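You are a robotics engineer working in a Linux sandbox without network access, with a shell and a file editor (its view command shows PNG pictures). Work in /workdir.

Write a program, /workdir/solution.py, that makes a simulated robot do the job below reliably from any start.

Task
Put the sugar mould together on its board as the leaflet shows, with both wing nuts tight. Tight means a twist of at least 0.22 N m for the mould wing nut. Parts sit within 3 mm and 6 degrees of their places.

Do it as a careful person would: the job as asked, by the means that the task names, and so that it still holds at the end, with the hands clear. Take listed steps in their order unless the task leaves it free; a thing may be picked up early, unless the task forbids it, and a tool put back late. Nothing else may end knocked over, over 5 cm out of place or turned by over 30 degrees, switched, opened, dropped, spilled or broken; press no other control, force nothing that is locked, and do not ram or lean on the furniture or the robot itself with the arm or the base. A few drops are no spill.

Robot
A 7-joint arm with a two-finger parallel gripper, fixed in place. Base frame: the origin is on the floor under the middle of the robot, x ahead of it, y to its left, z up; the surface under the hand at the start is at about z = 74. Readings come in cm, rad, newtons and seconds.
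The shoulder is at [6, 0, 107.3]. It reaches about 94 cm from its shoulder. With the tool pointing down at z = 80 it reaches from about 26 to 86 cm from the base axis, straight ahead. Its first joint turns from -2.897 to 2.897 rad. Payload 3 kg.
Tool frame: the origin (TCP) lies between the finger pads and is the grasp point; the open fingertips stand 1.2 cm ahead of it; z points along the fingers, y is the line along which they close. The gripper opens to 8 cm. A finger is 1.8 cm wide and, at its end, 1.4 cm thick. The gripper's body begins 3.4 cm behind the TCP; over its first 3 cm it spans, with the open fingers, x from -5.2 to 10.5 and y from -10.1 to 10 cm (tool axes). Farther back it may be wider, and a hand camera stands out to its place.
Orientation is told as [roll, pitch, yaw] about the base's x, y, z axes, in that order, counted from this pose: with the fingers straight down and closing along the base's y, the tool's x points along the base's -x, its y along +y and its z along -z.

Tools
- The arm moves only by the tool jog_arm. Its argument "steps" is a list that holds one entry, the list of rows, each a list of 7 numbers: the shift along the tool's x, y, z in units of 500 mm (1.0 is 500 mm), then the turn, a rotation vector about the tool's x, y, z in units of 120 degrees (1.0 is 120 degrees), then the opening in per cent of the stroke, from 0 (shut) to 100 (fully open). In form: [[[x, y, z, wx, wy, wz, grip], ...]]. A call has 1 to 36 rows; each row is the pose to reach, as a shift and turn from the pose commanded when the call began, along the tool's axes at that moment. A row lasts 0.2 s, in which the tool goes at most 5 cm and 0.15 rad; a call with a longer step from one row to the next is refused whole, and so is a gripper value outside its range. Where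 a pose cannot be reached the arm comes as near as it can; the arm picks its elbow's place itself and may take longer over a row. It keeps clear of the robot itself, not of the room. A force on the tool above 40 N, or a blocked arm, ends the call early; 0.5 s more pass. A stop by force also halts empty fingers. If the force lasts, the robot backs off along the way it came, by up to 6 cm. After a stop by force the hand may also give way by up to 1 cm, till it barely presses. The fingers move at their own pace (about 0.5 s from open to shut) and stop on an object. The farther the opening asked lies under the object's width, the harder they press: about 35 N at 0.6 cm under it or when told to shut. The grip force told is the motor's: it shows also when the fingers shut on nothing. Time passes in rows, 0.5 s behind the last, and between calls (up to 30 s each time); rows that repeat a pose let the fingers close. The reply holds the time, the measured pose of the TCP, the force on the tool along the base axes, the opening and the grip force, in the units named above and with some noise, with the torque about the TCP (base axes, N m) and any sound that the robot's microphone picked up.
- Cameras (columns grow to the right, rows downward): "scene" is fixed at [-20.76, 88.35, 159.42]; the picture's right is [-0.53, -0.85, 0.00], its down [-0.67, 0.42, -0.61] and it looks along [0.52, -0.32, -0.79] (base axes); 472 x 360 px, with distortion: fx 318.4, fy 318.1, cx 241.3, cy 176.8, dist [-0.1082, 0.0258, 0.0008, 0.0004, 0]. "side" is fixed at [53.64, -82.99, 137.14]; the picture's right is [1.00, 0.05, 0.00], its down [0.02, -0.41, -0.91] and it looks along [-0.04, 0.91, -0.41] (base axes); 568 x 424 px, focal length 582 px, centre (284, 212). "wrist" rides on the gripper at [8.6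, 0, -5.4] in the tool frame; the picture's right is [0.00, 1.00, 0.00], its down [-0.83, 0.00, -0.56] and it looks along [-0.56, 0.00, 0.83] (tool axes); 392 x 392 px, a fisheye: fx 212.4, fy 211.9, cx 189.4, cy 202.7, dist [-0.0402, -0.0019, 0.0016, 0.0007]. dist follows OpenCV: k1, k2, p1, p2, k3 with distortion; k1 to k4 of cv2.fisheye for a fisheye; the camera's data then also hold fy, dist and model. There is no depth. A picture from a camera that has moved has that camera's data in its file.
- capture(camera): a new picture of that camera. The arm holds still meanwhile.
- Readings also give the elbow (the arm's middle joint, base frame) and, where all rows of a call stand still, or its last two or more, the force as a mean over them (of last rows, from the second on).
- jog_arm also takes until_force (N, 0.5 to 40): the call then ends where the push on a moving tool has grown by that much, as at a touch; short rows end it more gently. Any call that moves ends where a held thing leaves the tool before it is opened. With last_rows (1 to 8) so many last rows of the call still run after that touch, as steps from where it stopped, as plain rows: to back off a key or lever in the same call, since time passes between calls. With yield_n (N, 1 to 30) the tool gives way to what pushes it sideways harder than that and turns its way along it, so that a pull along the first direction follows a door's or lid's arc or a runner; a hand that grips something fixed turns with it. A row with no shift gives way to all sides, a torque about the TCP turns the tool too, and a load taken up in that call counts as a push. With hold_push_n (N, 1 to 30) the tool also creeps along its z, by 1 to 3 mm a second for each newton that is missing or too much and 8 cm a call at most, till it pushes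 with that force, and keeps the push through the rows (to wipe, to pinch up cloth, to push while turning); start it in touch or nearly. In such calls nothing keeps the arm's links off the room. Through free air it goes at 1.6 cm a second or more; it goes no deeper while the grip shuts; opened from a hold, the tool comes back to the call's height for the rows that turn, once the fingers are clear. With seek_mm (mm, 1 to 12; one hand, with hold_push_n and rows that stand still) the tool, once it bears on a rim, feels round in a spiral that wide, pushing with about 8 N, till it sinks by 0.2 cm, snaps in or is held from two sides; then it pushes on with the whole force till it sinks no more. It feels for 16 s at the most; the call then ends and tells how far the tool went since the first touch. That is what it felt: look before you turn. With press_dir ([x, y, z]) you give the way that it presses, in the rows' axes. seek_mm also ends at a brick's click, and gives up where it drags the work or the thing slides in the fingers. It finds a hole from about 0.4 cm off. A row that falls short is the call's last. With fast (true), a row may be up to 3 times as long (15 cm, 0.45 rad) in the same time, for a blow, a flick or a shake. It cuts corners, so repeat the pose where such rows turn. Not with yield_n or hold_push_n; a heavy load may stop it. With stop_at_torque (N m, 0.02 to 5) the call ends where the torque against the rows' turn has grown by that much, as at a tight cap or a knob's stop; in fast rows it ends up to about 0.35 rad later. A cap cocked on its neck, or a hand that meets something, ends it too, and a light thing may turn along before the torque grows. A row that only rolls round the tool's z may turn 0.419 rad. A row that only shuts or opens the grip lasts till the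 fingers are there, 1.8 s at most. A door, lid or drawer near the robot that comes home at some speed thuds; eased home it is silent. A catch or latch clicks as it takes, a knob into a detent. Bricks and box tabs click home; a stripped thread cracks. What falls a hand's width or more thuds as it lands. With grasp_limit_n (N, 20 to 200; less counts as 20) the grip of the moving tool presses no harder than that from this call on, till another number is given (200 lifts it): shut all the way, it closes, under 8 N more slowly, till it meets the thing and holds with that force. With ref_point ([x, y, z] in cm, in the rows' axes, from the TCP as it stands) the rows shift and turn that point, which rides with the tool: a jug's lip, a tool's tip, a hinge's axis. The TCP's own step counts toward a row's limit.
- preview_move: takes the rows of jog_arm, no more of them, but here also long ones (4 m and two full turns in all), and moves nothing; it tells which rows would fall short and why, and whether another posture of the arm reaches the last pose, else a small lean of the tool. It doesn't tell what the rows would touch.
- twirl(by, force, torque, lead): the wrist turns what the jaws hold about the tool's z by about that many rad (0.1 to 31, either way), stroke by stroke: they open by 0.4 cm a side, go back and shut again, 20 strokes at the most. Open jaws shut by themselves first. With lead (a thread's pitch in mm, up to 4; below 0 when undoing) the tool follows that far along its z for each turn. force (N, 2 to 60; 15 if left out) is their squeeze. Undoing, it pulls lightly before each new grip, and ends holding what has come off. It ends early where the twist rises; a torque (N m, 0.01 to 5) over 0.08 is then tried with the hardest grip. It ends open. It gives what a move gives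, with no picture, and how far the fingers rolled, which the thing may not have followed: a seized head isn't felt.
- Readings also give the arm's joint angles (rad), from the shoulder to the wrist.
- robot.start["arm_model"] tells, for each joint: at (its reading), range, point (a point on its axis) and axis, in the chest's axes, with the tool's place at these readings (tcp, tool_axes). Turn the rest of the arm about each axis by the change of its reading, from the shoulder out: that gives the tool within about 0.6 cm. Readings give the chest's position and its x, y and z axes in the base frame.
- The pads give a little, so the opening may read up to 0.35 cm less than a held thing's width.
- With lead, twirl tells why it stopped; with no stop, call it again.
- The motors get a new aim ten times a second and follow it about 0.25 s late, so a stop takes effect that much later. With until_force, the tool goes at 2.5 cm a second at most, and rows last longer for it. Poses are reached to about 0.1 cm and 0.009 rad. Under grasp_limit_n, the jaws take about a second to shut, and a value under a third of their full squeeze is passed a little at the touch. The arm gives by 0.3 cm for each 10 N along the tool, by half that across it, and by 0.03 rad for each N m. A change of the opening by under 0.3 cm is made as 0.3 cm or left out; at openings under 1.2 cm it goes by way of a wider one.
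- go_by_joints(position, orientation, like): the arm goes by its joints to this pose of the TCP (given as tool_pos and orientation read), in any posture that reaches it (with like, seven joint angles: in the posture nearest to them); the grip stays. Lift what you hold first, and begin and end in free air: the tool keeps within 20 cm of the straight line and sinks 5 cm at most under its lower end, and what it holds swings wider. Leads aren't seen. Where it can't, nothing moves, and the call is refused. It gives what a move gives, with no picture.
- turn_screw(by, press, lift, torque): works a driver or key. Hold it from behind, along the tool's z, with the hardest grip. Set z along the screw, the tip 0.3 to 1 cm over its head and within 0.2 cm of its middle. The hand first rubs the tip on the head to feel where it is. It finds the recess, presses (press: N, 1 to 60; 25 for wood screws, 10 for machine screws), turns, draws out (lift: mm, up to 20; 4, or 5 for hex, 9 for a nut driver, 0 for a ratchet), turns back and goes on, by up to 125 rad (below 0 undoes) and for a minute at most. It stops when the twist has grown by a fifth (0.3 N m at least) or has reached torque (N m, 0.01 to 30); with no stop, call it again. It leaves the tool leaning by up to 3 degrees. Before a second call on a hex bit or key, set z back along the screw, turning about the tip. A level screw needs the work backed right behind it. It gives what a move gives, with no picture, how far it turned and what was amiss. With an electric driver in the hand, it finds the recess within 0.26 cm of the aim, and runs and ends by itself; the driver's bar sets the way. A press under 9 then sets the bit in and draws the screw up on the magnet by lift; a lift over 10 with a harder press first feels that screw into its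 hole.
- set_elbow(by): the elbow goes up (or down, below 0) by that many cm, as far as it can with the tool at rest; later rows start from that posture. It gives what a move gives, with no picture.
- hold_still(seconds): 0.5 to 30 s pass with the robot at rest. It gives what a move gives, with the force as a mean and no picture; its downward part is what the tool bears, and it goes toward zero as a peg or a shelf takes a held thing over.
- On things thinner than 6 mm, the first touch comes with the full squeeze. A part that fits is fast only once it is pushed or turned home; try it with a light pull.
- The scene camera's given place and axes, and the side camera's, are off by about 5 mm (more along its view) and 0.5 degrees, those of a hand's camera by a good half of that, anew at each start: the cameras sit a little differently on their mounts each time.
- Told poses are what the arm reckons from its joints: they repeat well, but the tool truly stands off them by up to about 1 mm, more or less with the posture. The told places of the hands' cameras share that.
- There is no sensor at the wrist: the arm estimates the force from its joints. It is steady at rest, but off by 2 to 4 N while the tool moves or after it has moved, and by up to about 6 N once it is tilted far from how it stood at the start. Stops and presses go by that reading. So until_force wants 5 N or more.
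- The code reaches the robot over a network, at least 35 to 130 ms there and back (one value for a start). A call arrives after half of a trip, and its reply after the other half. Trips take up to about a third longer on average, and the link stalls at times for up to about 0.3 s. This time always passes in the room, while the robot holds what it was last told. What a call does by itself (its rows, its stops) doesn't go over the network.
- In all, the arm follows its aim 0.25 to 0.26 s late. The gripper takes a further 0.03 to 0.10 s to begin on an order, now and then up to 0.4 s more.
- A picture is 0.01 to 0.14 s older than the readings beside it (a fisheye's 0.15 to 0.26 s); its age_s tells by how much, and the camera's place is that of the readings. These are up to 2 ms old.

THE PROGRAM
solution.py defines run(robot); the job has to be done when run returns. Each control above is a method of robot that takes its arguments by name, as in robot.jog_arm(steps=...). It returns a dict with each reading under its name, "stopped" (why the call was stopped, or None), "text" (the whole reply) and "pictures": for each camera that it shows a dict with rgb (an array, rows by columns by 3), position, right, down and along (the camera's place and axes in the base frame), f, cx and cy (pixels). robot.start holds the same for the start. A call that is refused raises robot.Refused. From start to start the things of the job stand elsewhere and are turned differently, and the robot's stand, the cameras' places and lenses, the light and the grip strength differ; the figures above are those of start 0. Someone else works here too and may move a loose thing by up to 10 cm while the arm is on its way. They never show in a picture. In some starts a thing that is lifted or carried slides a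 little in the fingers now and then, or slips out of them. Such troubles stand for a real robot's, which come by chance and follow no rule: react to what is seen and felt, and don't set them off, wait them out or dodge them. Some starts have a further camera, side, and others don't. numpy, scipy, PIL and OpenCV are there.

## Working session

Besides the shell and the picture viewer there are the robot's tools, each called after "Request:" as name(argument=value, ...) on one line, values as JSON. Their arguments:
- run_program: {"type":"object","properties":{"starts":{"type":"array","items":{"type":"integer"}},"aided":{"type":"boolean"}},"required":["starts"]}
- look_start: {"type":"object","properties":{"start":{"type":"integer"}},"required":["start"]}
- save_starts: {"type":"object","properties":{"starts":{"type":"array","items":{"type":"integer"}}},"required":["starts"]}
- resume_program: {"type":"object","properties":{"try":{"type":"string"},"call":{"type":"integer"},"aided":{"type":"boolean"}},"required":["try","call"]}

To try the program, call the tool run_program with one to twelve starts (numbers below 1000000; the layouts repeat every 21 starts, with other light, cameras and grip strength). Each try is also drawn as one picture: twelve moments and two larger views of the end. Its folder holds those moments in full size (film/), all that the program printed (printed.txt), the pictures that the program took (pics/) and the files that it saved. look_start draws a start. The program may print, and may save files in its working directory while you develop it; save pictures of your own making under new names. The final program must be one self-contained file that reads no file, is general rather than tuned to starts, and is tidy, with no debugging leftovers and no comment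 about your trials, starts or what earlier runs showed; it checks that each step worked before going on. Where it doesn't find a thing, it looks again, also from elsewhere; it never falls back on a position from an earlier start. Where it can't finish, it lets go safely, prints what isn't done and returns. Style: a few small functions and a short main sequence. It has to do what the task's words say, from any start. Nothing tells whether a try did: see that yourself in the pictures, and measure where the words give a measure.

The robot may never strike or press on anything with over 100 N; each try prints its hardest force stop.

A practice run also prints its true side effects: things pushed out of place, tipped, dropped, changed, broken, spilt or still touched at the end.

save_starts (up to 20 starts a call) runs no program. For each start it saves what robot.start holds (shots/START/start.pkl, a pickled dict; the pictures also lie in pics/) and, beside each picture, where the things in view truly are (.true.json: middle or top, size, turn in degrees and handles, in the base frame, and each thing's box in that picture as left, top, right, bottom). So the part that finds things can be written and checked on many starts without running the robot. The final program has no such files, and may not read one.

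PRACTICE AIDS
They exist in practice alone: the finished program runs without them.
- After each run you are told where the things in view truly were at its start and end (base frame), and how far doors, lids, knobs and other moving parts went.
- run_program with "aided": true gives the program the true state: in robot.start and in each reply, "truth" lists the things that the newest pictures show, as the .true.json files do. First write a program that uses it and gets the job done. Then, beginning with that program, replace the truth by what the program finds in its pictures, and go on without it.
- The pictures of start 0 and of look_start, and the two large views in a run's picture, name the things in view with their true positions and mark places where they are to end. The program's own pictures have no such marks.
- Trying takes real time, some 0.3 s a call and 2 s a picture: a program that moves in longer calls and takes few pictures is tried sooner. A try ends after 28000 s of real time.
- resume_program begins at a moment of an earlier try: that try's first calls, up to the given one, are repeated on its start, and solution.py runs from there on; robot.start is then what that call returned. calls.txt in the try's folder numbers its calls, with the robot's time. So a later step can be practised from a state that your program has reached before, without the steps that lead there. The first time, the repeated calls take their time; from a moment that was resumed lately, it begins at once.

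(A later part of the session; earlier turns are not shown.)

```bash
cd /workdir && cat src/p0_head.py src/p1_shapes.py src/p2_fit.py
```

```text
"""Assembles the sugar mould: rails, pegs, end blocks, slats, combs, clamp bars, wing nuts.

Lengths are in cm and angles in rad. A pose is a 4 x 4 matrix in the base frame.
"""
import contextlib
import copy
import functools
import itertools
from dataclasses import dataclass, field

import cv2
import numpy as np
from numpy.linalg import inv, norm
from scipy import ndimage
from scipy.spatial import ConvexHull, cKDTree
from scipy.spatial.transform import Rotation

PI = np.pi
TABLE = 74.0
SHOULDER = np.array([6.0, 0.0, 107.3])
FINGERS_DOWN = np.diag([-1.0, 1.0, -1.0, 1.0])


# ---------------------------------------------------------------- poses

def pose(place=(0, 0, 0), axes=np.eye(3)):
    T = np.eye(4)
    T[:3, :3], T[:3, 3] = axes, place
    return T


def shift(x=0.0, y=0.0, z=0.0):
    return pose((x, y, z))


def turn(axis, angle):
    return pose(axes=Rotation.from_euler(axis, angle).as_matrix())


def nudge(six):
    """The pose given by a shift and a rotation vector."""
    return pose(six[:3], cv2.Rodrigues(np.array(six[3:], float))[0])


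def gap(A, B):
    """The shift and rotation vector that lead from pose A to pose B, in A's axes."""
    D = inv(A) @ B
    return np.r_[D[:3, 3], Rotation.from_matrix(D[:3, :3]).as_rotvec()]


def apply(T, points):
    return np.asarray(points) @ T[:3, :3].T + T[:3, 3]


def flat(x, y, yaw=0.0, z=TABLE):
    return shift(x, y, z) @ turn("z", yaw)


def raised(T, by):
    return shift(z=by) @ T


def spun(T, angle, spot=(0, 0, 0)):
    """The pose T, turned about the upright through a spot given in its own frame."""
    return shift(*apply(T, spot)) @ turn("z", angle) @ shift(*-apply(T, spot)) @ T


def tipped(T, turning, foot):
    """The pose T, turned by a rotation vector about the point foot."""
    return nudge(np.r_[foot, turning]) @ shift(*-foot) @ T


def stands(T):
    """Whether a wooden part at this pose stands on its end."""
    return abs(T[2, 0]) > 0.9


def wrap(angle):
    return (angle + PI) % (2 * PI) - PI


def unit(v):
    return v / (norm(v, axis=-1, keepdims=True) + 1e-12)


def bearing(point):
    return np.arctan2(point[..., 1] - SHOULDER[1], point[..., 0] - SHOULDER[0])


def heading_of(T):
    """Where the pose's x axis points, seen from above."""
    return np.arctan2(T[1, 0], T[0, 0])


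def line(poses, step):
    """Poses that lead in even steps from the first pose through the others."""
    path = []
    for A, B in zip(poses, poses[1:]):
        way = gap(A, B)
        n = int(max(norm(way[:3]) / step, norm(way[3:]) / 0.12)) + 1
        path += [A @ nudge(way * (i + 1) / n) for i in range(n)]
    return path


# ---------------------------------------------------------------- shapes

def box(xs, ys, zs):
    return np.array(list(itertools.product(xs, ys, zs)), float)


def lathe(*rings, x=0.0, y=0.0):
    """A round piece about the z axis; each ring is (radius, height)."""
    a = np.arange(24) * PI / 12
    return np.vstack([np.c_[x + r * np.cos(a), y + r * np.sin(a), np.full(24, z)] for r, z in rings])


def lands(half, notches):
    """What is left of the span -half..half between the notches (middle, width)."""
    cuts = sorted([-half, half] + [m + s * w / 2 for m, w in notches for s in (-1, 1)])
    return list(zip(cuts[::2], cuts[1::2]))


def both(half):
    return -half, half


class Shape:
    """A union of convex pieces, with points sampled along its edges and the rims of its holes."""

    def __init__(self, pieces, holes=(), step=0.25):
        hulls = [ConvexHull(p) for p in pieces]
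        self.faces = [np.unique(h.equations.round(6) + 0.0, axis=0) for h in hulls]
        self.corners = np.vstack(pieces)
        self.low, self.high = self.corners.min(0), self.corners.max(0)
        self.middle = (self.low + self.high) / 2
        rows = np.vstack([self.edges(h, step) for h in hulls] + [self.rim(*h) for h in holes])
        p, a, b = rows[:, :3], rows[:, 6:9], rows[:, 9:]
        buried = self.holds(p + 0.02 * a - 0.01 * b) | self.holds(p + 0.02 * b - 0.01 * a) | self.holds(p + 0.02 * (a + b))
        self.points, self.tangents, self.face_a, self.face_b = np.hsplit(rows[~buried], 4)

    def joined(self, other, T):
        """This shape together with another that lies at T."""
        both_, R = copy.copy(self), T[:3, :3].T
        both_.faces = self.faces + [f @ inv(T) for f in other.faces]
        both_.points = np.vstack([self.points, apply(T, other.points)])
        for name in ("tangents", "face_a", "face_b"):
            setattr(both_, name, np.vstack([getattr(self, name), getattr(other, name) @ R]))
        return both_

    def cloud(self):
        """Points on the edges and faces, for keeping clear of the shape."""
        grid = box(*[np.linspace(a, b, int((b - a) / 1.2) + 2) for a, b in zip(self.low, self.high)])
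        return np.vstack([self.points[::2], self.corners, grid[self.distance(grid) < 0.01]])

    def core(self):
        """Points well inside the shape."""
        grid = box(*[np.linspace(a, b, 9) for a, b in zip(self.low, self.high)])
        return grid[self.distance(grid) < -0.1]

    def resting(self, T):
        """The pose, turned like T, in which the shape rests on a level top with its middle over the origin."""
        T = pose(axes=T[:3, :3])
        return shift(*-apply(T, self.middle)[:2], -apply(T, self.corners)[:, 2].min()) @ T

    @staticmethod
    def edges(hull, step):
        rows = []
        for i, neighbours in enumerate(hull.neighbors):
            for k, j in enumerate(neighbours):
                a, b = hull.equations[i, :3], hull.equations[j, :3]
                if j > i and a @ b < 0.9999:
                    p, q = hull.points[np.delete(hull.simplices[i], k)]
                    n = max(1, round(norm(q - p) / step))
                    rows += [np.r_[p + (q - p) * (m + 0.5) / n, unit(q - p), a, b] for m in range(n)]
        return np.array(rows)

    @staticmethod
    def rim(x, y, z, radius):
        out = np.array([(np.cos(a), np.sin(a), 0) for a in np.arange(16) * PI / 8])
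        up = np.tile([0.0, 0.0, 1.0], (16, 1))
        return np.c_[[x, y, z + 0.015] + radius * out, np.cross(up, out), up, -out]

    def holds(self, points):
        return np.any([(points @ f[:, :3].T + f[:, 3]).max(1) < 0 for f in self.faces], axis=0)

    def hides(self, eye, points):
        """Which of the points lie behind this shape, as seen from the eye."""
        hidden = np.zeros(len(points), bool)
        for f in self.faces:
            start, slope = f[:, :3] @ eye + f[:, 3], (points - eye) @ f[:, :3].T + 1e-12
            cross = -start / slope
            hidden |= np.where(slope < 0, cross, 0).max(1, initial=0) < np.where(slope > 0, cross, 1).min(1, initial=1)
        return hidden

    def distance(self, points):
        """The distance of each point from the shape (about; below zero inside)."""
        return np.min([(points @ f[:, :3].T + f[:, 3]).max(1) for f in self.faces], axis=0)


def hand_pieces(opening):
    """The gripper's convex pieces in the tool frame: two fingers, body, boxes, the arm's last link."""
    pieces = []
    for s in (-1, 1):
        def slab(y0, y1, z):
            return box(both(1.0), (s * (opening / 2 + y0), s * (opening / 2 + y1)), [z])
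        pieces += [np.vstack([slab(0, 1.45, 1.15), slab(0, 1.45, -0.85)]),
                   np.vstack([slab(0.8, 1.5, -0.85), slab(1.7, 2.6, -2.5)]),
                   np.vstack([slab(0.9, 2.6, -2.5), slab(0.9, 2.6, -3.6)])]
    body = np.vstack([box(both(x), both(10.3), [z]) for x, z in ((1.9, -3.4), (2.6, -5.5), (3.2, -11.5))])
    return pieces + [body, box((-5.3, -2.6), both(2.5), (-8.6, -4.6)), box((7.9, 11.1), both(1.5), (-8.6, -5.1)),
                     lathe((4.6, -11.0), (5.2, -16.0), (5.2, -27.5))]


@functools.lru_cache(None)
def hand(opening):
    """The fingers and the rest of the gripper, as two shapes."""
    pieces = hand_pieces(opening)
    return Shape(pieces[:6], step=50), Shape(pieces[6:], step=50)


# Each part has its origin under its middle, with x along its length. A peg's origin is under its head.
DECK, GROOVE, STUD_TOP = 2.4, 2.0, 7.6        # heights over the table: board's top, grooves' floor, studs' tips
RAIL_Y, STUD_X, PEG_X, COMB_Y = 7.9, 13.4, 6.3, 2.4
SLAT_XS = (-8.4, -4.2, 0.0, 4.2, 8.4)

BOARD = Shape([box(both(17.0), both(10.5), (0, GROOVE))]
              + [box(both(17.0), ys, (GROOVE, DECK)) for ys in lands(10.5, [(y, 2.38) for y in both(RAIL_Y)])]
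              + [box((s * 15.7, s * 17.0), (y - 1.19, y + 1.19), (GROOVE, DECK)) for s in (-1, 1) for y in both(RAIL_Y)],
              [(x, y, GROOVE, 0.47) for x in both(PEG_X) for y in both(RAIL_Y)], step=0.4)
STUDS = Shape([lathe((0.4, DECK), (0.4, STUD_TOP), x=x) for x in both(STUD_X)])
RAIL = Shape([box(both(15.6), (-1.1, 0.5), (0, 3.2))]
             + [box(xs, (0.5, 1.1), (0, 3.2))
                for xs in lands(15.6, [(x, 0.95) for x in SLAT_XS] + [(x, 2.55) for x in both(STUD_X)])],
             [(x, 0, 3.2, 0.5) for x in both(PEG_X)])
BLOCK = Shape([box(both(7.325), (-1.2, 0.52), (0, 2.8))]
              + [box(xs, (0.52, 1.2), (0, 2.8)) for xs in lands(7.325, [(x, 1.0) for x in both(COMB_Y)])],
              [(0, 0, 2.8, 0.53)])
SLAT = Shape([box(both(7.325), both(0.395), (0, 1.35))]
             + [box(xs, both(0.395), (1.35, 2.8)) for xs in lands(7.325, [(x, 1.0) for x in both(COMB_Y)])])
COMB = Shape([box(both(12.8), both(0.395), (1.45, 2.8))]
             + [box(xs, both(0.395), (0, 1.45)) for xs in lands(12.8, [(x, 1.0) for x in SLAT_XS])])
BAR = Shape([box(both(9.9), both(1.3), (0.8, 2.0))] + [box((s * 9.15, s * 9.9), both(1.3), (0, 0.8)) for s in (-1, 1)],
            [(0, 0, 2.0, 0.54)])
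PEG = Shape([lathe((0.9, 0), (0.9, 1.6)), lathe((0.44, 0), (0.44, -4.0), (0.26, -4.33))], step=0.15)
WING = ((0.75, 0.3), (1.93, 0.95), (2.1, 1.65), (1.93, 2.22), (1.3, 2.22), (0.75, 1.15))
FACET = 0.245                                 # gripped this much askew, the wing tips lie flat on the pads
NUT = Shape([lathe((0.8, 0), (0.8, 1.2))]
            + [np.array([(s * x, y, z) for x, z in WING for y in both(0.15)]) for s in (-1, 1)], step=0.15)
LEAFLET = Shape([box(both(21.0), (0, 29.7), (-0.3, 0))], step=0.5)       # leans back; origin at its lower edge
LEAFLET_FOOT = Shape([box(both(21.0), both(1.0), (0, 0.5))])
PEG_STAND = Shape([box(both(4.0), both(4.0), (0, 2.4))])
ROBOT_FOOT = lathe(*[(11.0, z) for z in np.arange(TABLE, 120, 3.0)], x=SHOULDER[0])


@dataclass(eq=False)
class Kind:
    """A kind of part. slack holds six freedoms in the base's axes, slide in the part's own."""
    name: str
    shape: Shape
    colour: str
    seats: list                 # its places in the board's frame
    turns: int                  # in how many ways, turned about the upright, it fits a place
    stops: tuple                # heights over its seat where it is lined up, and the last one, where it is let go
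    rests: list                 # how it can be turned when it lies loose; the usual way comes first
    slack: tuple = (0.5, 0.5, 0.1, 0.005, 0.005, 0.05)      # how far a coarse sighting may be off
    slide: tuple = (0.5, 0.1, 0.2, 0.02, 0.08, 0.015)       # how far it may be off in the fingers

    @property
    def round(self):
        return self.turns > 2

    @property
    def thin(self):
        return self.shape in (SLAT, COMB)


SIDES = [turn("x", n * PI / 2) for n in range(4)]
ROLLS = [turn("zx", (n * PI / 10, PI / 2)) for n in (0, -1, 1)]        # a lying nut rolls onto a facet of its hub
NOD = 0.55                                                             # or tips by this much onto its wings

RAILS = Kind("side rail", RAIL, "brown", [flat(0, RAIL_Y, PI, GROOVE), flat(0, -RAIL_Y, 0, GROOVE)], 1, (1.4, 0), SIDES)
PEGS = Kind("locking peg", PEG, "yellow", [shift(x, y, 5.2) for y in (RAIL_Y, -RAIL_Y) for x in both(PEG_X)], 24, (5.2, 3.0),
            [turn("x", 1.462), SIDES[2]], (0.5, 0.5, 0.04, 0.01, 0.01, 0.2), (0.1, 0.15, 0.15, 0.05, 0.02, 0))
BLOCKS = Kind("end block", BLOCK, "rust", [flat(s * STUD_X, 0, s * PI / 2, DECK) for s in (-1, 1)], 1, (6.0, 3.5, 0), SIDES)
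SLATS = Kind("cross slat", SLAT, "beech", [flat(x, 0, PI / 2, DECK) for x in SLAT_XS], 2, (3.6, 0), SIDES[:3])
COMBS = Kind("long comb", COMB, "rust", [shift(0, y, DECK) for y in both(COMB_Y)], 2, (3.6, 0), SIDES[:3])
BARS = Kind("clamp bar", BAR, "red", [flat(x, 0, PI / 2, 4.4) for x in both(STUD_X)], 2, (3.3, 0), SIDES[:3])
NUTS = Kind("wing nut", NUT, "yellow", [shift(x, 0, 6.4) for x in both(STUD_X)], 24, (2.0, 0.8),
            ROLLS + [turn("x", PI / 2 + NOD), SIDES[0]], (0.5, 0.5, 0.04, 0.07, 0.07, 0.2), (0.15, 0.2, 0.15, 0.12, 0.06, 0.06))
KINDS = (RAILS, PEGS, BLOCKS, SLATS, COMBS, BARS, NUTS)


@dataclass(eq=False)
class Part:
    kind: Kind
    pose: np.ndarray

    @property
    def cloud(self):
        return apply(self.pose, self.kind.shape.cloud)

    @property
    def foot(self):
        """The point under its middle, level with its lowest corner."""
        return np.r_[apply(self.pose, self.kind.shape.middle)[:2], self.cloud[:, 2].min()]

    def settlings(self):
        """Its pose, and those into which it may have rolled or tipped."""
        T, axis, down = self.pose, self.pose[:3, 2], np.array([0, 0, -0.8])
        if self.kind is not NUTS:
            return [T] + [tipped(T, lean * axis, self.foot) for lean in both(0.055) if self.kind.thin and stands(T)]
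        rolled = [tipped(T, n * PI / 10 * axis, T[:3, 3] + down) for n in (0, -1, 1)]
        nod = NOD * unit(np.cross(axis, down)) * np.sign(axis[2] + NOD / 2)
        return rolled + [tipped(U, nod, apply(U, (0, 0, 1.2)) + down) for U in rolled]

    def overlaps(self, other):
        return np.mean(other.kind.shape.distance(apply(inv(other.pose), self.cloud)) < 0.1) > 0.25


# ---------------------------------------------------------------- pictures and fitting

# log(red / green), log(green / blue) and log(brightness), each counted from the table's
TINTS = {"table": (0, 0, 0), "brown": (0.41, -0.04, -0.15), "rust": (0.72, 0.09, 0.15), "red": (1.03, -0.11, 0.35),
         "beech": (0.44, 0.2, 0.65), "yellow": (0.42, 0.56, 0.5), "deck": (0.34, 0.02, 0.45), "pale": (0.22, -0.06, 0.8)}
GROUND = ("table", "deck", "pale")
WRIST_CAMERA = shift(8.62, 0, -5.41) @ turn("xz", (-0.597, PI / 2))       # as it is told, in the tool frame


class View:
    """One picture with its camera. The wrist camera's needs the jaws' opening; mount corrects its told pose."""

    def __init__(self, picture, opening=None, mount=np.eye(4)):
        self.rgb = picture["rgb"].astype(np.float32)
        self.told = pose(picture["position"], np.c_[picture["right"], picture["down"], picture["along"]])
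        self.focal = np.array([picture["f"], picture.get("fy", picture["f"])])
        self.centre = np.array([picture["cx"], picture["cy"]])
        self.dist = np.r_[picture.get("dist", []), np.zeros(5)]
        self.fisheye = picture.get("model") == "fisheye"
        self.tool, self.mount = self.told @ inv(WRIST_CAMERA), mount
        self.hand = None if opening is None else Shape(hand_pieces(opening)[:7], step=50)

    @property
    def camera(self):
        return self.told @ self.mount

    def pixels(self, seen):
        """Pixel positions of points given in the camera's axes."""
        k, r = self.dist, np.hypot(seen[..., 0], seen[..., 1]) + 1e-9
        if self.fisheye:
            a = np.arctan2(r, seen[..., 2])
            bent = a * (1 + np.polyval([k[3], k[2], k[1], k[0], 0], a * a))
        else:
            a = np.minimum(r / np.maximum(seen[..., 2], 1e-3), 1.5)
            bent = a * (1 + np.polyval([k[4], k[1], k[0], 0], a * a))
        return self.centre + self.focal * seen[..., :2] * (bent / r)[..., None]

    def project(self, points):
        return self.pixels(apply(inv(self.camera), points))

    @staticmethod
    def sample(px, image, how=cv2.INTER_LINEAR):
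        return cv2.remap(image, px.astype(np.float32), None, how)

    def colours(self):
        """For each of the known colours, a picture of how likely each pixel is to have it."""
        red, green, blue = np.log(cv2.GaussianBlur(self.rgb, (0, 0), 0.7) + 6).transpose(2, 0, 1)
        tint = np.dstack([red - green, green - blue, (red + green + blue) / 3])
        lit = tint[(tint[..., 2] > 3) & (tint[..., 1] > 0)]
        tint -= np.median(lit[lit[:, 0] < np.percentile(lit[:, 0], 5) + 0.08], axis=0)
        odds = {name: 1 / (1 + (((tint - t) / (0.07, 0.06, 0.5)) ** 2).sum(2)) ** 4 for name, t in TINTS.items()}
        total = sum(odds.values())
        return {name: (o / total).astype(np.float32) for name, o in odds.items()}

    def shows(self, points):
        """Which points (base frame) lie inside the picture and not behind the gripper."""
        px = self.project(points)
        inside = ((px > 4) & (px < np.array(self.rgb.shape[1::-1]) - 5)).all(1)
        if self.fisheye:
            inside &= norm(px - self.centre, axis=1) < 0.93 * self.focal[0]
        if self.hand:
            to_tool = inv(self.tool)
            inside &= ~self.hand.hides(apply(to_tool, self.camera[:3, 3]), apply(to_tool, points))
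        return inside


def in_sight(view, points, others):
    """Which of the points the view shows, in front of the others: (shape, pose)."""
    clear = view.shows(points)
    for other, U in others:
        clear &= ~other.hides(apply(inv(U), view.camera[:3, 3]), apply(inv(U), points))
    return clear


def hue(part, views, others=()):
    """How much of the part's colour the views show where it is thought to be."""
    core = apply(part.pose, part.kind.shape.core)
    odds = [v.sample(v.project(core[None]), v.colours[part.kind.colour])[0][in_sight(v, core, others)] for v in views]
    return sum(map(np.sum, odds)) / max(sum(map(len, odds)), 1)


def outline(view, shape, T, others=(), outer=False):
    """Indices of the shape's edge points that the view shows, if the shape lies at T. outer: its silhouette only."""
    eye = apply(inv(T), view.camera[:3, 3])
    sight = unit(eye - shape.points)
    a, b = (sight * shape.face_a).sum(1), (sight * shape.face_b).sum(1)
    crease = ((shape.face_a * shape.face_b).sum(1) < 0.6) & (a > 0)
    index = np.flatnonzero((a * b < 0) | (crease & (not outer)))
    lifted = shape.points[index] + 0.02 * (shape.face_a[index] + shape.face_b[index])
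    return index[in_sight(view, apply(T, lifted), others) & ~shape.hides(eye, lifted - 50 * outer * sight[index])]


def find_edges(view, shape, T, index, reach, ground=()):
    """Looks across each edge, within reach (cm), for the sharpest change of colour or for where the ground begins.

    Gives the edge points, the picture's normals there, the pixels found and the contrast.
    """
    points = shape.points[index]
    px = view.project(apply(T, points))
    along = unit(view.project(apply(T, points + 0.02 * shape.tangents[index])) - px)
    across = along[:, ::-1] * [1, -1]
    outward = view.project(apply(T, points + 0.02 * (shape.face_a + shape.face_b)[index])) - px
    across[(across * outward).sum(1) < 0] *= -1
    span = np.clip(reach * view.focal[0] / norm(apply(T, points) - view.camera[:3, 3], axis=1), 1.6, 20)
    steps = np.arange(-np.ceil(span.max()) - 2, np.ceil(span.max()) + 2.1, 0.5)
    ray = px[:, None] + steps[:, None] * across[:, None]
    image = sum(view.colours[colour] for colour in ground) if ground else view.rgb
    profile = sum(view.sample(ray + s * along[:, None], image, cv2.INTER_CUBIC) for s in (-0.8, 0, 0.8)) / 3
    slope = ndimage.gaussian_filter1d(profile, 1.2, axis=1, order=1) * 2
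    if ground:
        slope = slope * (slope > 0.1)
    else:
        slope = np.sqrt((slope ** 2).sum(2) + 3 * ((slope - slope.mean(2, keepdims=True)) ** 2).sum(2))
        slope /= profile.mean((1, 2))[:, None] + 15
    peak = (slope >= np.roll(slope, 1, 1)) & (slope > np.roll(slope, -1, 1)) & (abs(steps) <= span[:, None])
    merit = np.sqrt(slope) * peak * np.exp(-0.7 * (steps / span[:, None]) ** 2)
    best, rows = merit.argmax(1).clip(1, len(steps) - 2), np.arange(len(px))
    left, top, right = (slope[rows, best + d] for d in (-1, 0, 1))
    offset = steps[best] + 0.25 * ((left - right) / (left - 2 * top + right - 1e-9)).clip(-1, 1)
    contrast = top * (merit.max(1) > 0)
    pairs = cKDTree(px).query_pairs(6, output_type="ndarray")
    i, j = np.r_[pairs, pairs[:, ::-1]].T
    apart = abs(((px[j] - px[i]) * across[i]).sum(1))
    contrast[i[(apart > 0.5) & (apart < 2.2) & (abs((along[i] * along[j]).sum(1)) > 0.97)]] *= 0.2
    return points, across, px + offset[:, None] * across, contrast


def fit(shape, T, views, spread, reaches=(0.3, 0.15, 0.06), others=(), ground=(), level=False, mount_spread=(0,) * 6):
    """Moves the shape from pose T till its edges lie on those in the views. Gives the pose and the share that do.

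    spread is how far each of the six freedoms may be off, in the shape's axes or, with level, in the base's. With
    ground, the longer reaches look for the silhouette against these colours. With mount_spread the views' camera
    mount is fitted too.
    """
    spread, state, mounts = np.r_[spread, mount_spread], np.zeros(12), [view.mount for view in views]
    free, pivot = np.flatnonzero(spread), shift(*apply(T, shape.middle)) if level else T
    rest = inv(pivot) @ T

    def misses(state):
        placed, moved = pivot @ nudge(state[:6]) @ rest, nudge(state[6:])
        return np.concatenate([((view.pixels(apply(inv(view.told @ mount @ moved) @ placed, p)) - px) * n).sum(1)
                               for view, mount, (p, n, px, _) in found])

    for reach in reaches:
        placed, found, against = pivot @ nudge(state[:6]) @ rest, [], ground if reach > 0.35 else ()
        for view, mount in zip(views, mounts):
            index = outline(view, shape, placed, others, bool(against))
            if len(index) > 5:
                found.append((view, mount, find_edges(view, shape, placed, index, reach, against)))
        if not found:
            return T, 0.0
        contrast = np.concatenate([edges[3] for _, _, edges in found])
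        trust = np.clip(contrast / 0.25, 0, 1) ** 2
        for _ in range(4):
            miss = misses(state)
            J = np.array([misses(state + 1e-4 * np.eye(12)[k]) - miss for k in free]).T / 1e-4
            scale = max(0.3, 4 * reach, 1.2 * np.median(abs(miss[trust >= min(0.1, trust.max())])))
            weight = trust / (1 + (miss / (1.5 * scale)) ** 2) ** 2 / (3 * scale) ** 2
            H = J.T @ (J * weight[:, None]) + np.diag(spread[free] ** -2.0)
            state[free] -= np.linalg.solve(H, J.T @ (weight * miss) + state[free] / spread[free] ** 2)
        for view, mount in zip(views, mounts):
            view.mount = mount @ nudge(state[6:])
    return pivot @ nudge(state[:6]) @ rest, np.mean((abs(misses(state)) < 0.7) & (contrast > 0.05))


def search(shape, guesses, enough, *options):
    """Fits from one guess after the other till a share is enough. A later fit has to be clearly better to count."""
    T, share = fit(shape, guesses[0], *options)
    for guess in guesses[1:]:
        if share < enough:
            T, share = max((T, share), fit(shape, guess, *options), key=lambda f: f[1] + 0.05 * (f[0] is T))
    return T, share
```

```bash
cd /workdir && cat src/p3_find.py src/p4_arm.py src/p6_bench.py
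```

```text
# ---------------------------------------------------------------- finding things

class Chart:
    """A map of a patch of the table, seen from above; xs and ys are its limits in the given frame."""

    def __init__(self, views, frame, xs, ys, cell=0.2):
        self.views, self.frame, self.cell = views, frame, cell
        self.x, self.y = np.meshgrid(*[low + cell * np.arange(5 * round((high - low) / cell / 5)) for low, high in (xs, ys)])
        self.free = np.ones(self.x.shape, bool)         # the cells where things are to be looked for

    def cells(self, height):
        return apply(self.frame, np.dstack([self.x, self.y, np.full_like(self.x, height)]))

    def paint(self, colours, height):
        """How well the views agree that each cell has one of these colours at this height. Steep views count most."""
        coarse, agree, weights = self.cells(height)[2::5, 2::5], 0, 1e-4
        for view in self.views:
            seen = ndimage.minimum_filter(view.shows(coarse.reshape(-1, 3)).reshape(coarse.shape[:2]), 3)
            steep = unit(view.camera[:3, 3] - coarse)[..., 2].clip(0)
            px, weight = (cv2.resize(a.astype(np.float32), None, fx=5, fy=5) for a in (view.project(coarse), seen * steep ** 6))
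            agree = agree + weight * np.log1p(6 * view.sample(px, sum(view.colours[c] for c in colours)))
            weights = weights + weight
        return np.expm1(agree / weights) / 6

    def match(self, painted, shape, rest, count, rim=1.3):
        """The places where the resting shape's outline best fits the paint, as (score, pose)."""
        reach = int((norm(shape.corners, axis=1).max() + rim) / self.cell) + 1
        spots = np.dstack(np.meshgrid(*[np.arange(-reach, reach + 1) * self.cell] * 2, 0.0))
        inside = shape.hides(apply(inv(rest), (0, 0, 1e4)), apply(inv(rest), spots.reshape(-1, 3)))
        inside = inside.reshape(spots.shape[:2])
        away = ndimage.distance_transform_edt(~inside) * self.cell
        around = (away > 0.25) & (away < rim)
        stencil = (inside / inside.sum() - around / around.sum()).astype(np.float32)
        best, yaws = np.full_like(painted, -1), np.zeros_like(painted)
        for yaw in np.arange(0, 2 * PI, 2.5 / reach):
            turning = cv2.getRotationMatrix2D((reach, reach), -np.degrees(yaw), 1)
            score = cv2.filter2D(painted, -1, cv2.warpAffine(stencil, turning, stencil.shape))
            yaws[score > best], best = yaw, np.maximum(best, score)
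        peaks = np.argwhere(best == ndimage.maximum_filter(best, int(3 / self.cell)))
        peaks = sorted(map(tuple, peaks), key=lambda p: -best[p])[:count]
        return [(best[p], self.frame @ flat(self.x[p], self.y[p], yaws[p], 0) @ rest) for p in peaks]


def near(views, T, radius=30):
    return [v for v in views if norm(v.camera[:2, 3] - T[:2, 3]) < radius] or views


def pin_down(kind, T, views, others, askew):
    """Fits a part that was coarsely sighted at T, also turned end for end. Gives (pose, share)."""
    slack = (0.7, 0.7, 0.7, 0.15 if kind.round else 0.03, 0.15, 0.15) if askew else kind.slack
    turned = [] if kind.turns == 2 and T[2, 2] > 0.9 else [spun(T, PI, kind.shape.middle)]
    fits = [fit(kind.shape, U, near(views, T), slack, (1.0, 0.5, 0.2, 0.08), others, GROUND, not askew) for U in [T] + turned]
    return max(fits, key=lambda f: f[1])


def find_leaflet(chart):
    """The leaflet, by its lower edge behind the board."""
    paper = chart.paint(["pale", "deck"], 0.2) * (chart.y > 12) * (abs(chart.x) < 45)
    T = chart.match(paper, LEAFLET_FOOT, shift(), 1, rim=2.5)[0][1]
    if T[:3, 1] @ chart.frame[:3, 1] < 0:
        T = T @ turn("z", PI)
    T = T @ shift(0, -1.0, 0.2) @ turn("x", PI / 3)
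    return fit(LEAFLET, T, chart.views, (1, 0.5, 0.5, 0.05, 0.03, 0.03), (1.5, 0.8, 0.4, 0.15), ground=["table"])[0]


def sight_parts(chart, free, kind, rest, level, count):
    """The places where parts of this kind may lie, turned like rest, on a top at this level: (score, pose)."""
    rest = kind.shape.resting(rest)
    top = min(apply(rest, kind.shape.corners)[:, 2].max(), 0.9 if kind.round else 9)
    painted = chart.paint([kind.colour], level + top) * free
    return [(score, raised(T, level)) for score, T in chart.match(painted, kind.shape, rest, count) if score > 0.25]


# ---------------------------------------------------------------- the arm

class Joints:
    """The arm's kinematics, for many postures at once."""

    def __init__(self, start):
        model, chest = start["arm_model"], pose(start["chest position"], np.transpose(start["chest axes"]))
        self.at, self.tool = np.array(model["at"]), chest @ pose(model["tcp"], np.transpose(model["tool_axes"]))
        self.low, self.high = np.transpose(model["range"])
        self.points, self.axes = apply(chest, model["point"]), unit(np.array(model["axis"]) @ chest[:3, :3].T)

    def forward(self, q):
        """The tool's pose, a point on each joint's axis, and the axes."""
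        T, points, axes = np.tile(np.eye(4), (len(q), 1, 1)), [], []
        for angle, point, axis in zip((q - self.at).T, self.points, self.axes):
            points.append(T[:, :3, :3] @ point + T[:, :3, 3])
            axes.append(T[:, :3, :3] @ axis)
            step = np.tile(np.eye(4), (len(q), 1, 1))
            step[:, :3, :3] = Rotation.from_rotvec(np.outer(angle, axis)).as_matrix()
            step[:, :3, 3] = point - step[:, :3, :3] @ point
            T = T @ step
        return T @ self.tool, np.stack(points, 1), np.stack(axes, 1)

    def inverse(self, tools, seeds=None):
        """Elbow-up postures for these tool poses, and how far each keeps from the arm's limits (below 0: none)."""
        tools = np.array(tools)
        if seeds is None:
            azimuth = bearing(tools[:, :3, 3])
            heading = np.arctan2(tools[:, 1, 1] - tools[:, 1, 0], tools[:, 0, 1] - tools[:, 0, 0]) - PI / 4
            middle = (self.low[6] + self.high[6]) / 2
            seeds = np.tile([0, 0.3, 0, 1.8, 0, 1.1, 0], (len(tools), 1))
            seeds[:, 0], seeds[:, 6] = azimuth, middle + wrap(azimuth - heading - middle)
        q, ease = np.array(seeds), np.array([1, 1, 0.1, 1, 1, 1, 1])
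        for _ in range(30):
            T, points, axes = self.forward(q)
            twist = Rotation.from_matrix(tools[:, :3, :3] @ T[:, :3, :3].transpose(0, 2, 1)).as_rotvec()
            miss = np.c_[tools[:, :3, 3] - T[:, :3, 3], 20 * twist]
            J = np.dstack([np.cross(axes, T[:, None, :3, 3] - points), 20 * axes]) * ease[:, None]
            step = (J @ np.linalg.solve(J.transpose(0, 2, 1) @ J + np.eye(6), miss[..., None]))[..., 0] * ease
            q = np.clip(q + step / np.maximum(1, abs(step).max(1, keepdims=True) / 0.4), self.low, self.high)
        margin = np.minimum(q - self.low, self.high - q)
        margin[:, 3] = np.minimum(margin[:, 3], q[:, 3] - 0.47)
        return q, np.where(norm(miss, axis=1) < 0.1, margin.min(1), -1.0)


class Arm:
    """Moves the robot and keeps what it last told."""

    def __init__(self, robot):
        self.robot, self.mount, self.bias, self.grip = robot, np.eye(4), np.zeros(3), 8.0
        self.held = None                    # the part in the fingers, in the tool's frame
        self.origin = None                  # where it was taken from
        self.note(robot.start)
        self.joints = Joints(robot.start)

    def note(self, reply):
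        self.reply, self.opening, self.q = reply, reply["gripper_width"], np.array(reply["joint angles"])
        self.tool = shift(*reply["tool_pos"] + self.bias) @ turn("xyz", reply["orientation"]) @ FINGERS_DOWN
        return not reply["stopped"] and "out of reach" not in reply["text"]

    def follow(self, path, **options):
        """Goes through the poses, one to a row. False if the arm was stopped or fell short."""
        for first in range(0, len(path), 36):
            steps = [gap(self.tool, T) for T in path[first:first + 36]]
            rows = [[*s[:3] / 50, *s[3:] / np.radians(120), self.grip / 0.08] for s in steps]
            if not self.note(self.robot.jog_arm(steps=[np.array(rows).tolist()], **options)):
                return False
        return True

    def move(self, *poses, step=2.5, **options):
        """Goes in straight lines through the poses and comes to rest."""
        return self.follow(line([self.tool, *poses], step) + [poses[-1]], **options)

    def swing(self, postures, end):
        """Goes by the joints through the postures to the end pose, in stages as short as it takes."""
        T, half = end @ FINGERS_DOWN, len(postures) // 2
        if abs(postures[-1] - postures[0]).max() < 1.8:
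            with contextlib.suppress(self.robot.Refused):
                return self.note(self.robot.go_by_joints(
                    position=(T[:3, 3] - self.bias).tolist(), like=postures[-1].tolist(),
                    orientation=Rotation.from_matrix(T[:3, :3]).as_euler("xyz").tolist()))
        if half < 2:
            return self.move(end)
        return self.swing(postures[:half + 1], self.joints.forward(postures)[0][half]) and self.swing(postures[half:], end)

    def roll(self, angle, step=0.4, **options):
        """Turns about the tool's z."""
        turns = np.linspace(0, angle, int(abs(angle) / step) + 2)[1:]
        return self.follow([self.tool @ turn("z", a) for a in turns], **options)

        self.grip = opening
        return self.follow([self.tool] * 4)

    def settle(self, goal, spot):
        """Brings a spot (tool frame) close to where the goal has it: the motors take their aim in coarse steps."""
        self.move(goal, step=1.0)
        for slack in np.linspace(0.02, 0.06, 9):
            miss = apply(goal, spot) - apply(self.tool, spot)
            yaw = Rotation.from_matrix(goal[:3, :3] @ self.tool[:3, :3].T).as_rotvec()[2]
            if norm(miss[:2]) < slack and abs(yaw) < 0.005:
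                break
            self.move(shift(*miss) @ spun(self.tool, yaw * (abs(yaw) >= 0.005), spot))

    def look(self):
        """Takes a picture. Its camera's pose also tells the tool's more exactly than the readings do."""
        view = View(self.robot.capture(camera="wrist")["pictures"]["wrist"], self.opening, self.mount)
        self.tool, self.bias = view.tool, self.bias + (view.tool - self.tool)[:3, 3]
        return view


# ---------------------------------------------------------------- what is known of the table

def off_board(chart):
    return (abs(chart.x) > 17.5) | (abs(chart.y) > 11)


class Bench:
    def __init__(self):
        self.board = None                   # its pose
        self.seated = []                    # parts in the mould, in the board's frame
        self.loose = []                     # parts on the table
        self.others = np.empty((0, 3))      # points on the leaflet, the racks and the peg stand
        self.spots = np.empty((0, 3))       # points on the bare table, away from its edges
        self.doubted = []                   # places at which a close look did not find a part
        self.surveys = 0

    def mould(self):
        return functools.reduce(lambda shape, p: shape.joined(p.kind.shape, p.pose), self.seated, BOARD)

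    def obstacles(self, *but):
        mould = np.vstack([BOARD.cloud, STUDS.cloud] + [p.cloud for p in self.seated])
        return np.vstack([apply(self.board, mould), self.others, ROBOT_FOOT] + [p.cloud for p in self.loose if p not in but])

    def way_off(self, point):
        """The shift that leads from this point past the nearer end of the board; none if it lies beside the board."""
        x, y, _ = apply(inv(self.board), point)
        return self.board[:3, 0] * np.sign(x) * (22 - abs(x)) * (abs(x) < 17 and abs(y) < 10.5)

    def free_spots(self, count):
        """Some spots, apart from each other, with room around them and in easy reach."""
        edges = ConvexHull(self.spots[:, :2]).equations
        inland = -(self.spots[:, :2] @ edges[:, :2].T + edges[:, 2]).max(1)
        gaps = np.minimum(cKDTree(self.obstacles()[:, :2]).query(self.spots[:, :2])[0], inland + 4)
        merit, spots = gaps.clip(0, 11) - 0.2 * abs(norm(self.spots[:, :2] - SHOULDER[:2], axis=1) - 55), []
        for _ in range(count):
            spots.append(self.spots[merit.argmax()])
            merit[norm(self.spots - spots[-1], axis=1) < 12] -= 100
        return spots

    def places_at(self, spot, part, rests):
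        """The poses in which the part has room to rest at this spot."""
        shape, obstacles, table = part.kind.shape, self.obstacles(part), cKDTree(self.spots[:, :2])
        poses = [flat(*spot[:2], bearing(spot) + n * PI / 4, self.board[2, 3]) @ shape.resting(rest)
                 for rest in rests for n in range(8)]
        return [T for T in poses if table.query(apply(T, shape.corners)[:, :2])[0].max() < 2.5
                and shape.distance(apply(inv(T), obstacles)).min() > 2]

    def places(self, part):
        """Sets of poses in which the part can be laid down anew.

        A nut goes on a clamp bar: on the table it would roll till one wing tip is out of reach. A wooden part that has
        fallen over is stood on its end; a thin one needs the notch of an empty seat to keep it up.
        """
        kind, bars = part.kind, [self.board @ p.pose for p in self.seated if p.kind is BARS]
        if kind is NUTS and bars:
            rests = [NUT.resting(roll @ turn("z", PI * (part.pose[2, 1] < 0))) for roll in ROLLS[1:]]
            yield [bar @ flat(x, 0, yaw, BAR.high[2]) @ rest
                   for bar, x, yaw, rest in itertools.product(bars, both(4.9), both(PI / 2), rests)]
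            return
        if kind.thin and top_side(part):
            rests = [kind.shape.resting(turn("yz", a)) for a in itertools.product(both(PI / 2), (0, PI))]
            for seat in self.vacant(kind):
                yield [self.board @ seat @ shift(x) @ rest for x in both(kind.shape.high[0] - 1.4) for rest in rests]
            return
        level = turn("z", -np.arctan2(part.pose[1, 2], part.pose[0, 2])) @ part.pose
        rests = [level] if kind.round else [turn("y", a) for a in both(PI / 2)] if top_side(part) else [shift()]
        for spot in self.free_spots(4):
            yield self.places_at(spot, part, rests)

    def claim(self, kind, seat):
        """Takes a loose part that lies in this seat already off the list. Gives it, in the board's frame, or None."""
        for part in self.loose:
            off = inv(self.board @ seat) @ part.pose
            along = 1 if kind.round else abs(off[0, 0]) if kind.turns == 2 else off[0, 0]
            if part.kind is kind and norm(off[:2, 3]) < 0.3 and off[2, 3] < kind.stops[-1] + 0.3 and min(along, off[2, 2]) > 0.99:
                self.loose.remove(part)
                return Part(kind, seat @ flat(0, 0, heading_of(off), off[2, 3]) if kind is NUTS else seat)

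    def vacant(self, kind):
        return kind.seats[sum(p.kind is kind for p in self.seated):]

    def sightings(self, chart, kind, fallen):
        """Where loose parts of this kind may be: (credit, pose, askew). Fallen ones may lie any way up, and on things."""
        count, in_rack, table = len(self.vacant(kind)), 0.2 * kind.thin, chart.free & off_board(chart)
        for score, T in sight_parts(chart, table, kind, kind.rests[0], in_rack, count + 2):
            yield 0.25 + score / 2, T, False
        yield from [(0.5, T, False) for p in self.loose if p.kind is kind and p.pose[2, 3] > TABLE + 5 for T in p.settlings()]
        if fallen:
            alike = np.vstack([p.cloud for p in self.seated if p.kind.colour == kind.colour] + [np.full(3, 999)])
            free = chart.free & (cKDTree(alike[:, :2]).query(np.dstack([chart.x, chart.y]), distance_upper_bound=1)[0] > 0.7)
            for rest, level in itertools.product(kind.rests, (0, 1.2, DECK, 5.2, 6.6)[:3 + 2 * bool(self.seated)]):
                for score, T in sight_parts(chart, free if level >= DECK else table, kind, rest, level, count + 1):
                    yield 0.15 * (level == 0) + score / 2, T, level > 0
            yield from [(0.2, self.board @ raised(kind.seats[-count], h), False) for h in {0, kind.stops[-1]}]

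    def candidates(self, chart, kind, lost):
        """The sightings that a fit bears out, as (merit, part). A lost part has likely not turned much."""
        fallen, mould = bool(lost) and lost.kind is kind, [(self.mould(), self.board)]
        for credit, T, askew in self.sightings(chart, kind, fallen):
            T, share = pin_down(kind, T, chart.views, mould * fallen, askew)
            if share > 0.3 and hue(Part(kind, T), near(chart.views, T), mould * fallen) > 0.3:
                yield share + credit - (0.01 * norm(gap(lost.pose, T)[3:]) if fallen else 0), Part(kind, T)

    def take_stock(self, views, lost=None):
        """Finds the loose parts and whatever else stands on the table. lost is a part, as last seen, that may have fallen."""
        chart = Chart(views, self.board, (-66, 66), (-23, 40))
        leaflet = find_leaflet(chart)
        on_leaflet = apply(inv(leaflet), chart.cells(0))
        chart.free = (abs(on_leaflet[..., 0]) > 22) | (on_leaflet[..., 1] < -1)
        found = [c for kind in KINDS if self.vacant(kind) for c in self.candidates(chart, kind, lost)]
        fixed, self.loose = [Part(p.kind, self.board @ p.pose) for p in self.seated], []
        for _, part in sorted(found, key=lambda c: -c[0]):
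            if sum(p.kind is part.kind for p in self.loose) < len(self.vacant(part.kind)):
                self.loose += [part] * (not any(part.overlaps(p) for p in fixed + self.loose))
        pale = chart.paint(["pale", "deck"], 1.4) * chart.free * off_board(chart) * (chart.y > -20)
        racks = chart.cells(1.4)[::3, ::3][ndimage.binary_opening(pale > 0.5, iterations=2)[::3, ::3]]
        stand = chart.match(pale, PEG_STAND, shift(), 1)[0][1]
        bare = ndimage.binary_closing(chart.paint(["table"], 0)[::5, ::5] > 0.5, iterations=3)
        self.spots = chart.cells(0)[::5, ::5][ndimage.binary_erosion(bare, iterations=4)]
        self.others = np.vstack([apply(leaflet, LEAFLET.cloud), racks, apply(stand, PEG_STAND.cloud)])
```

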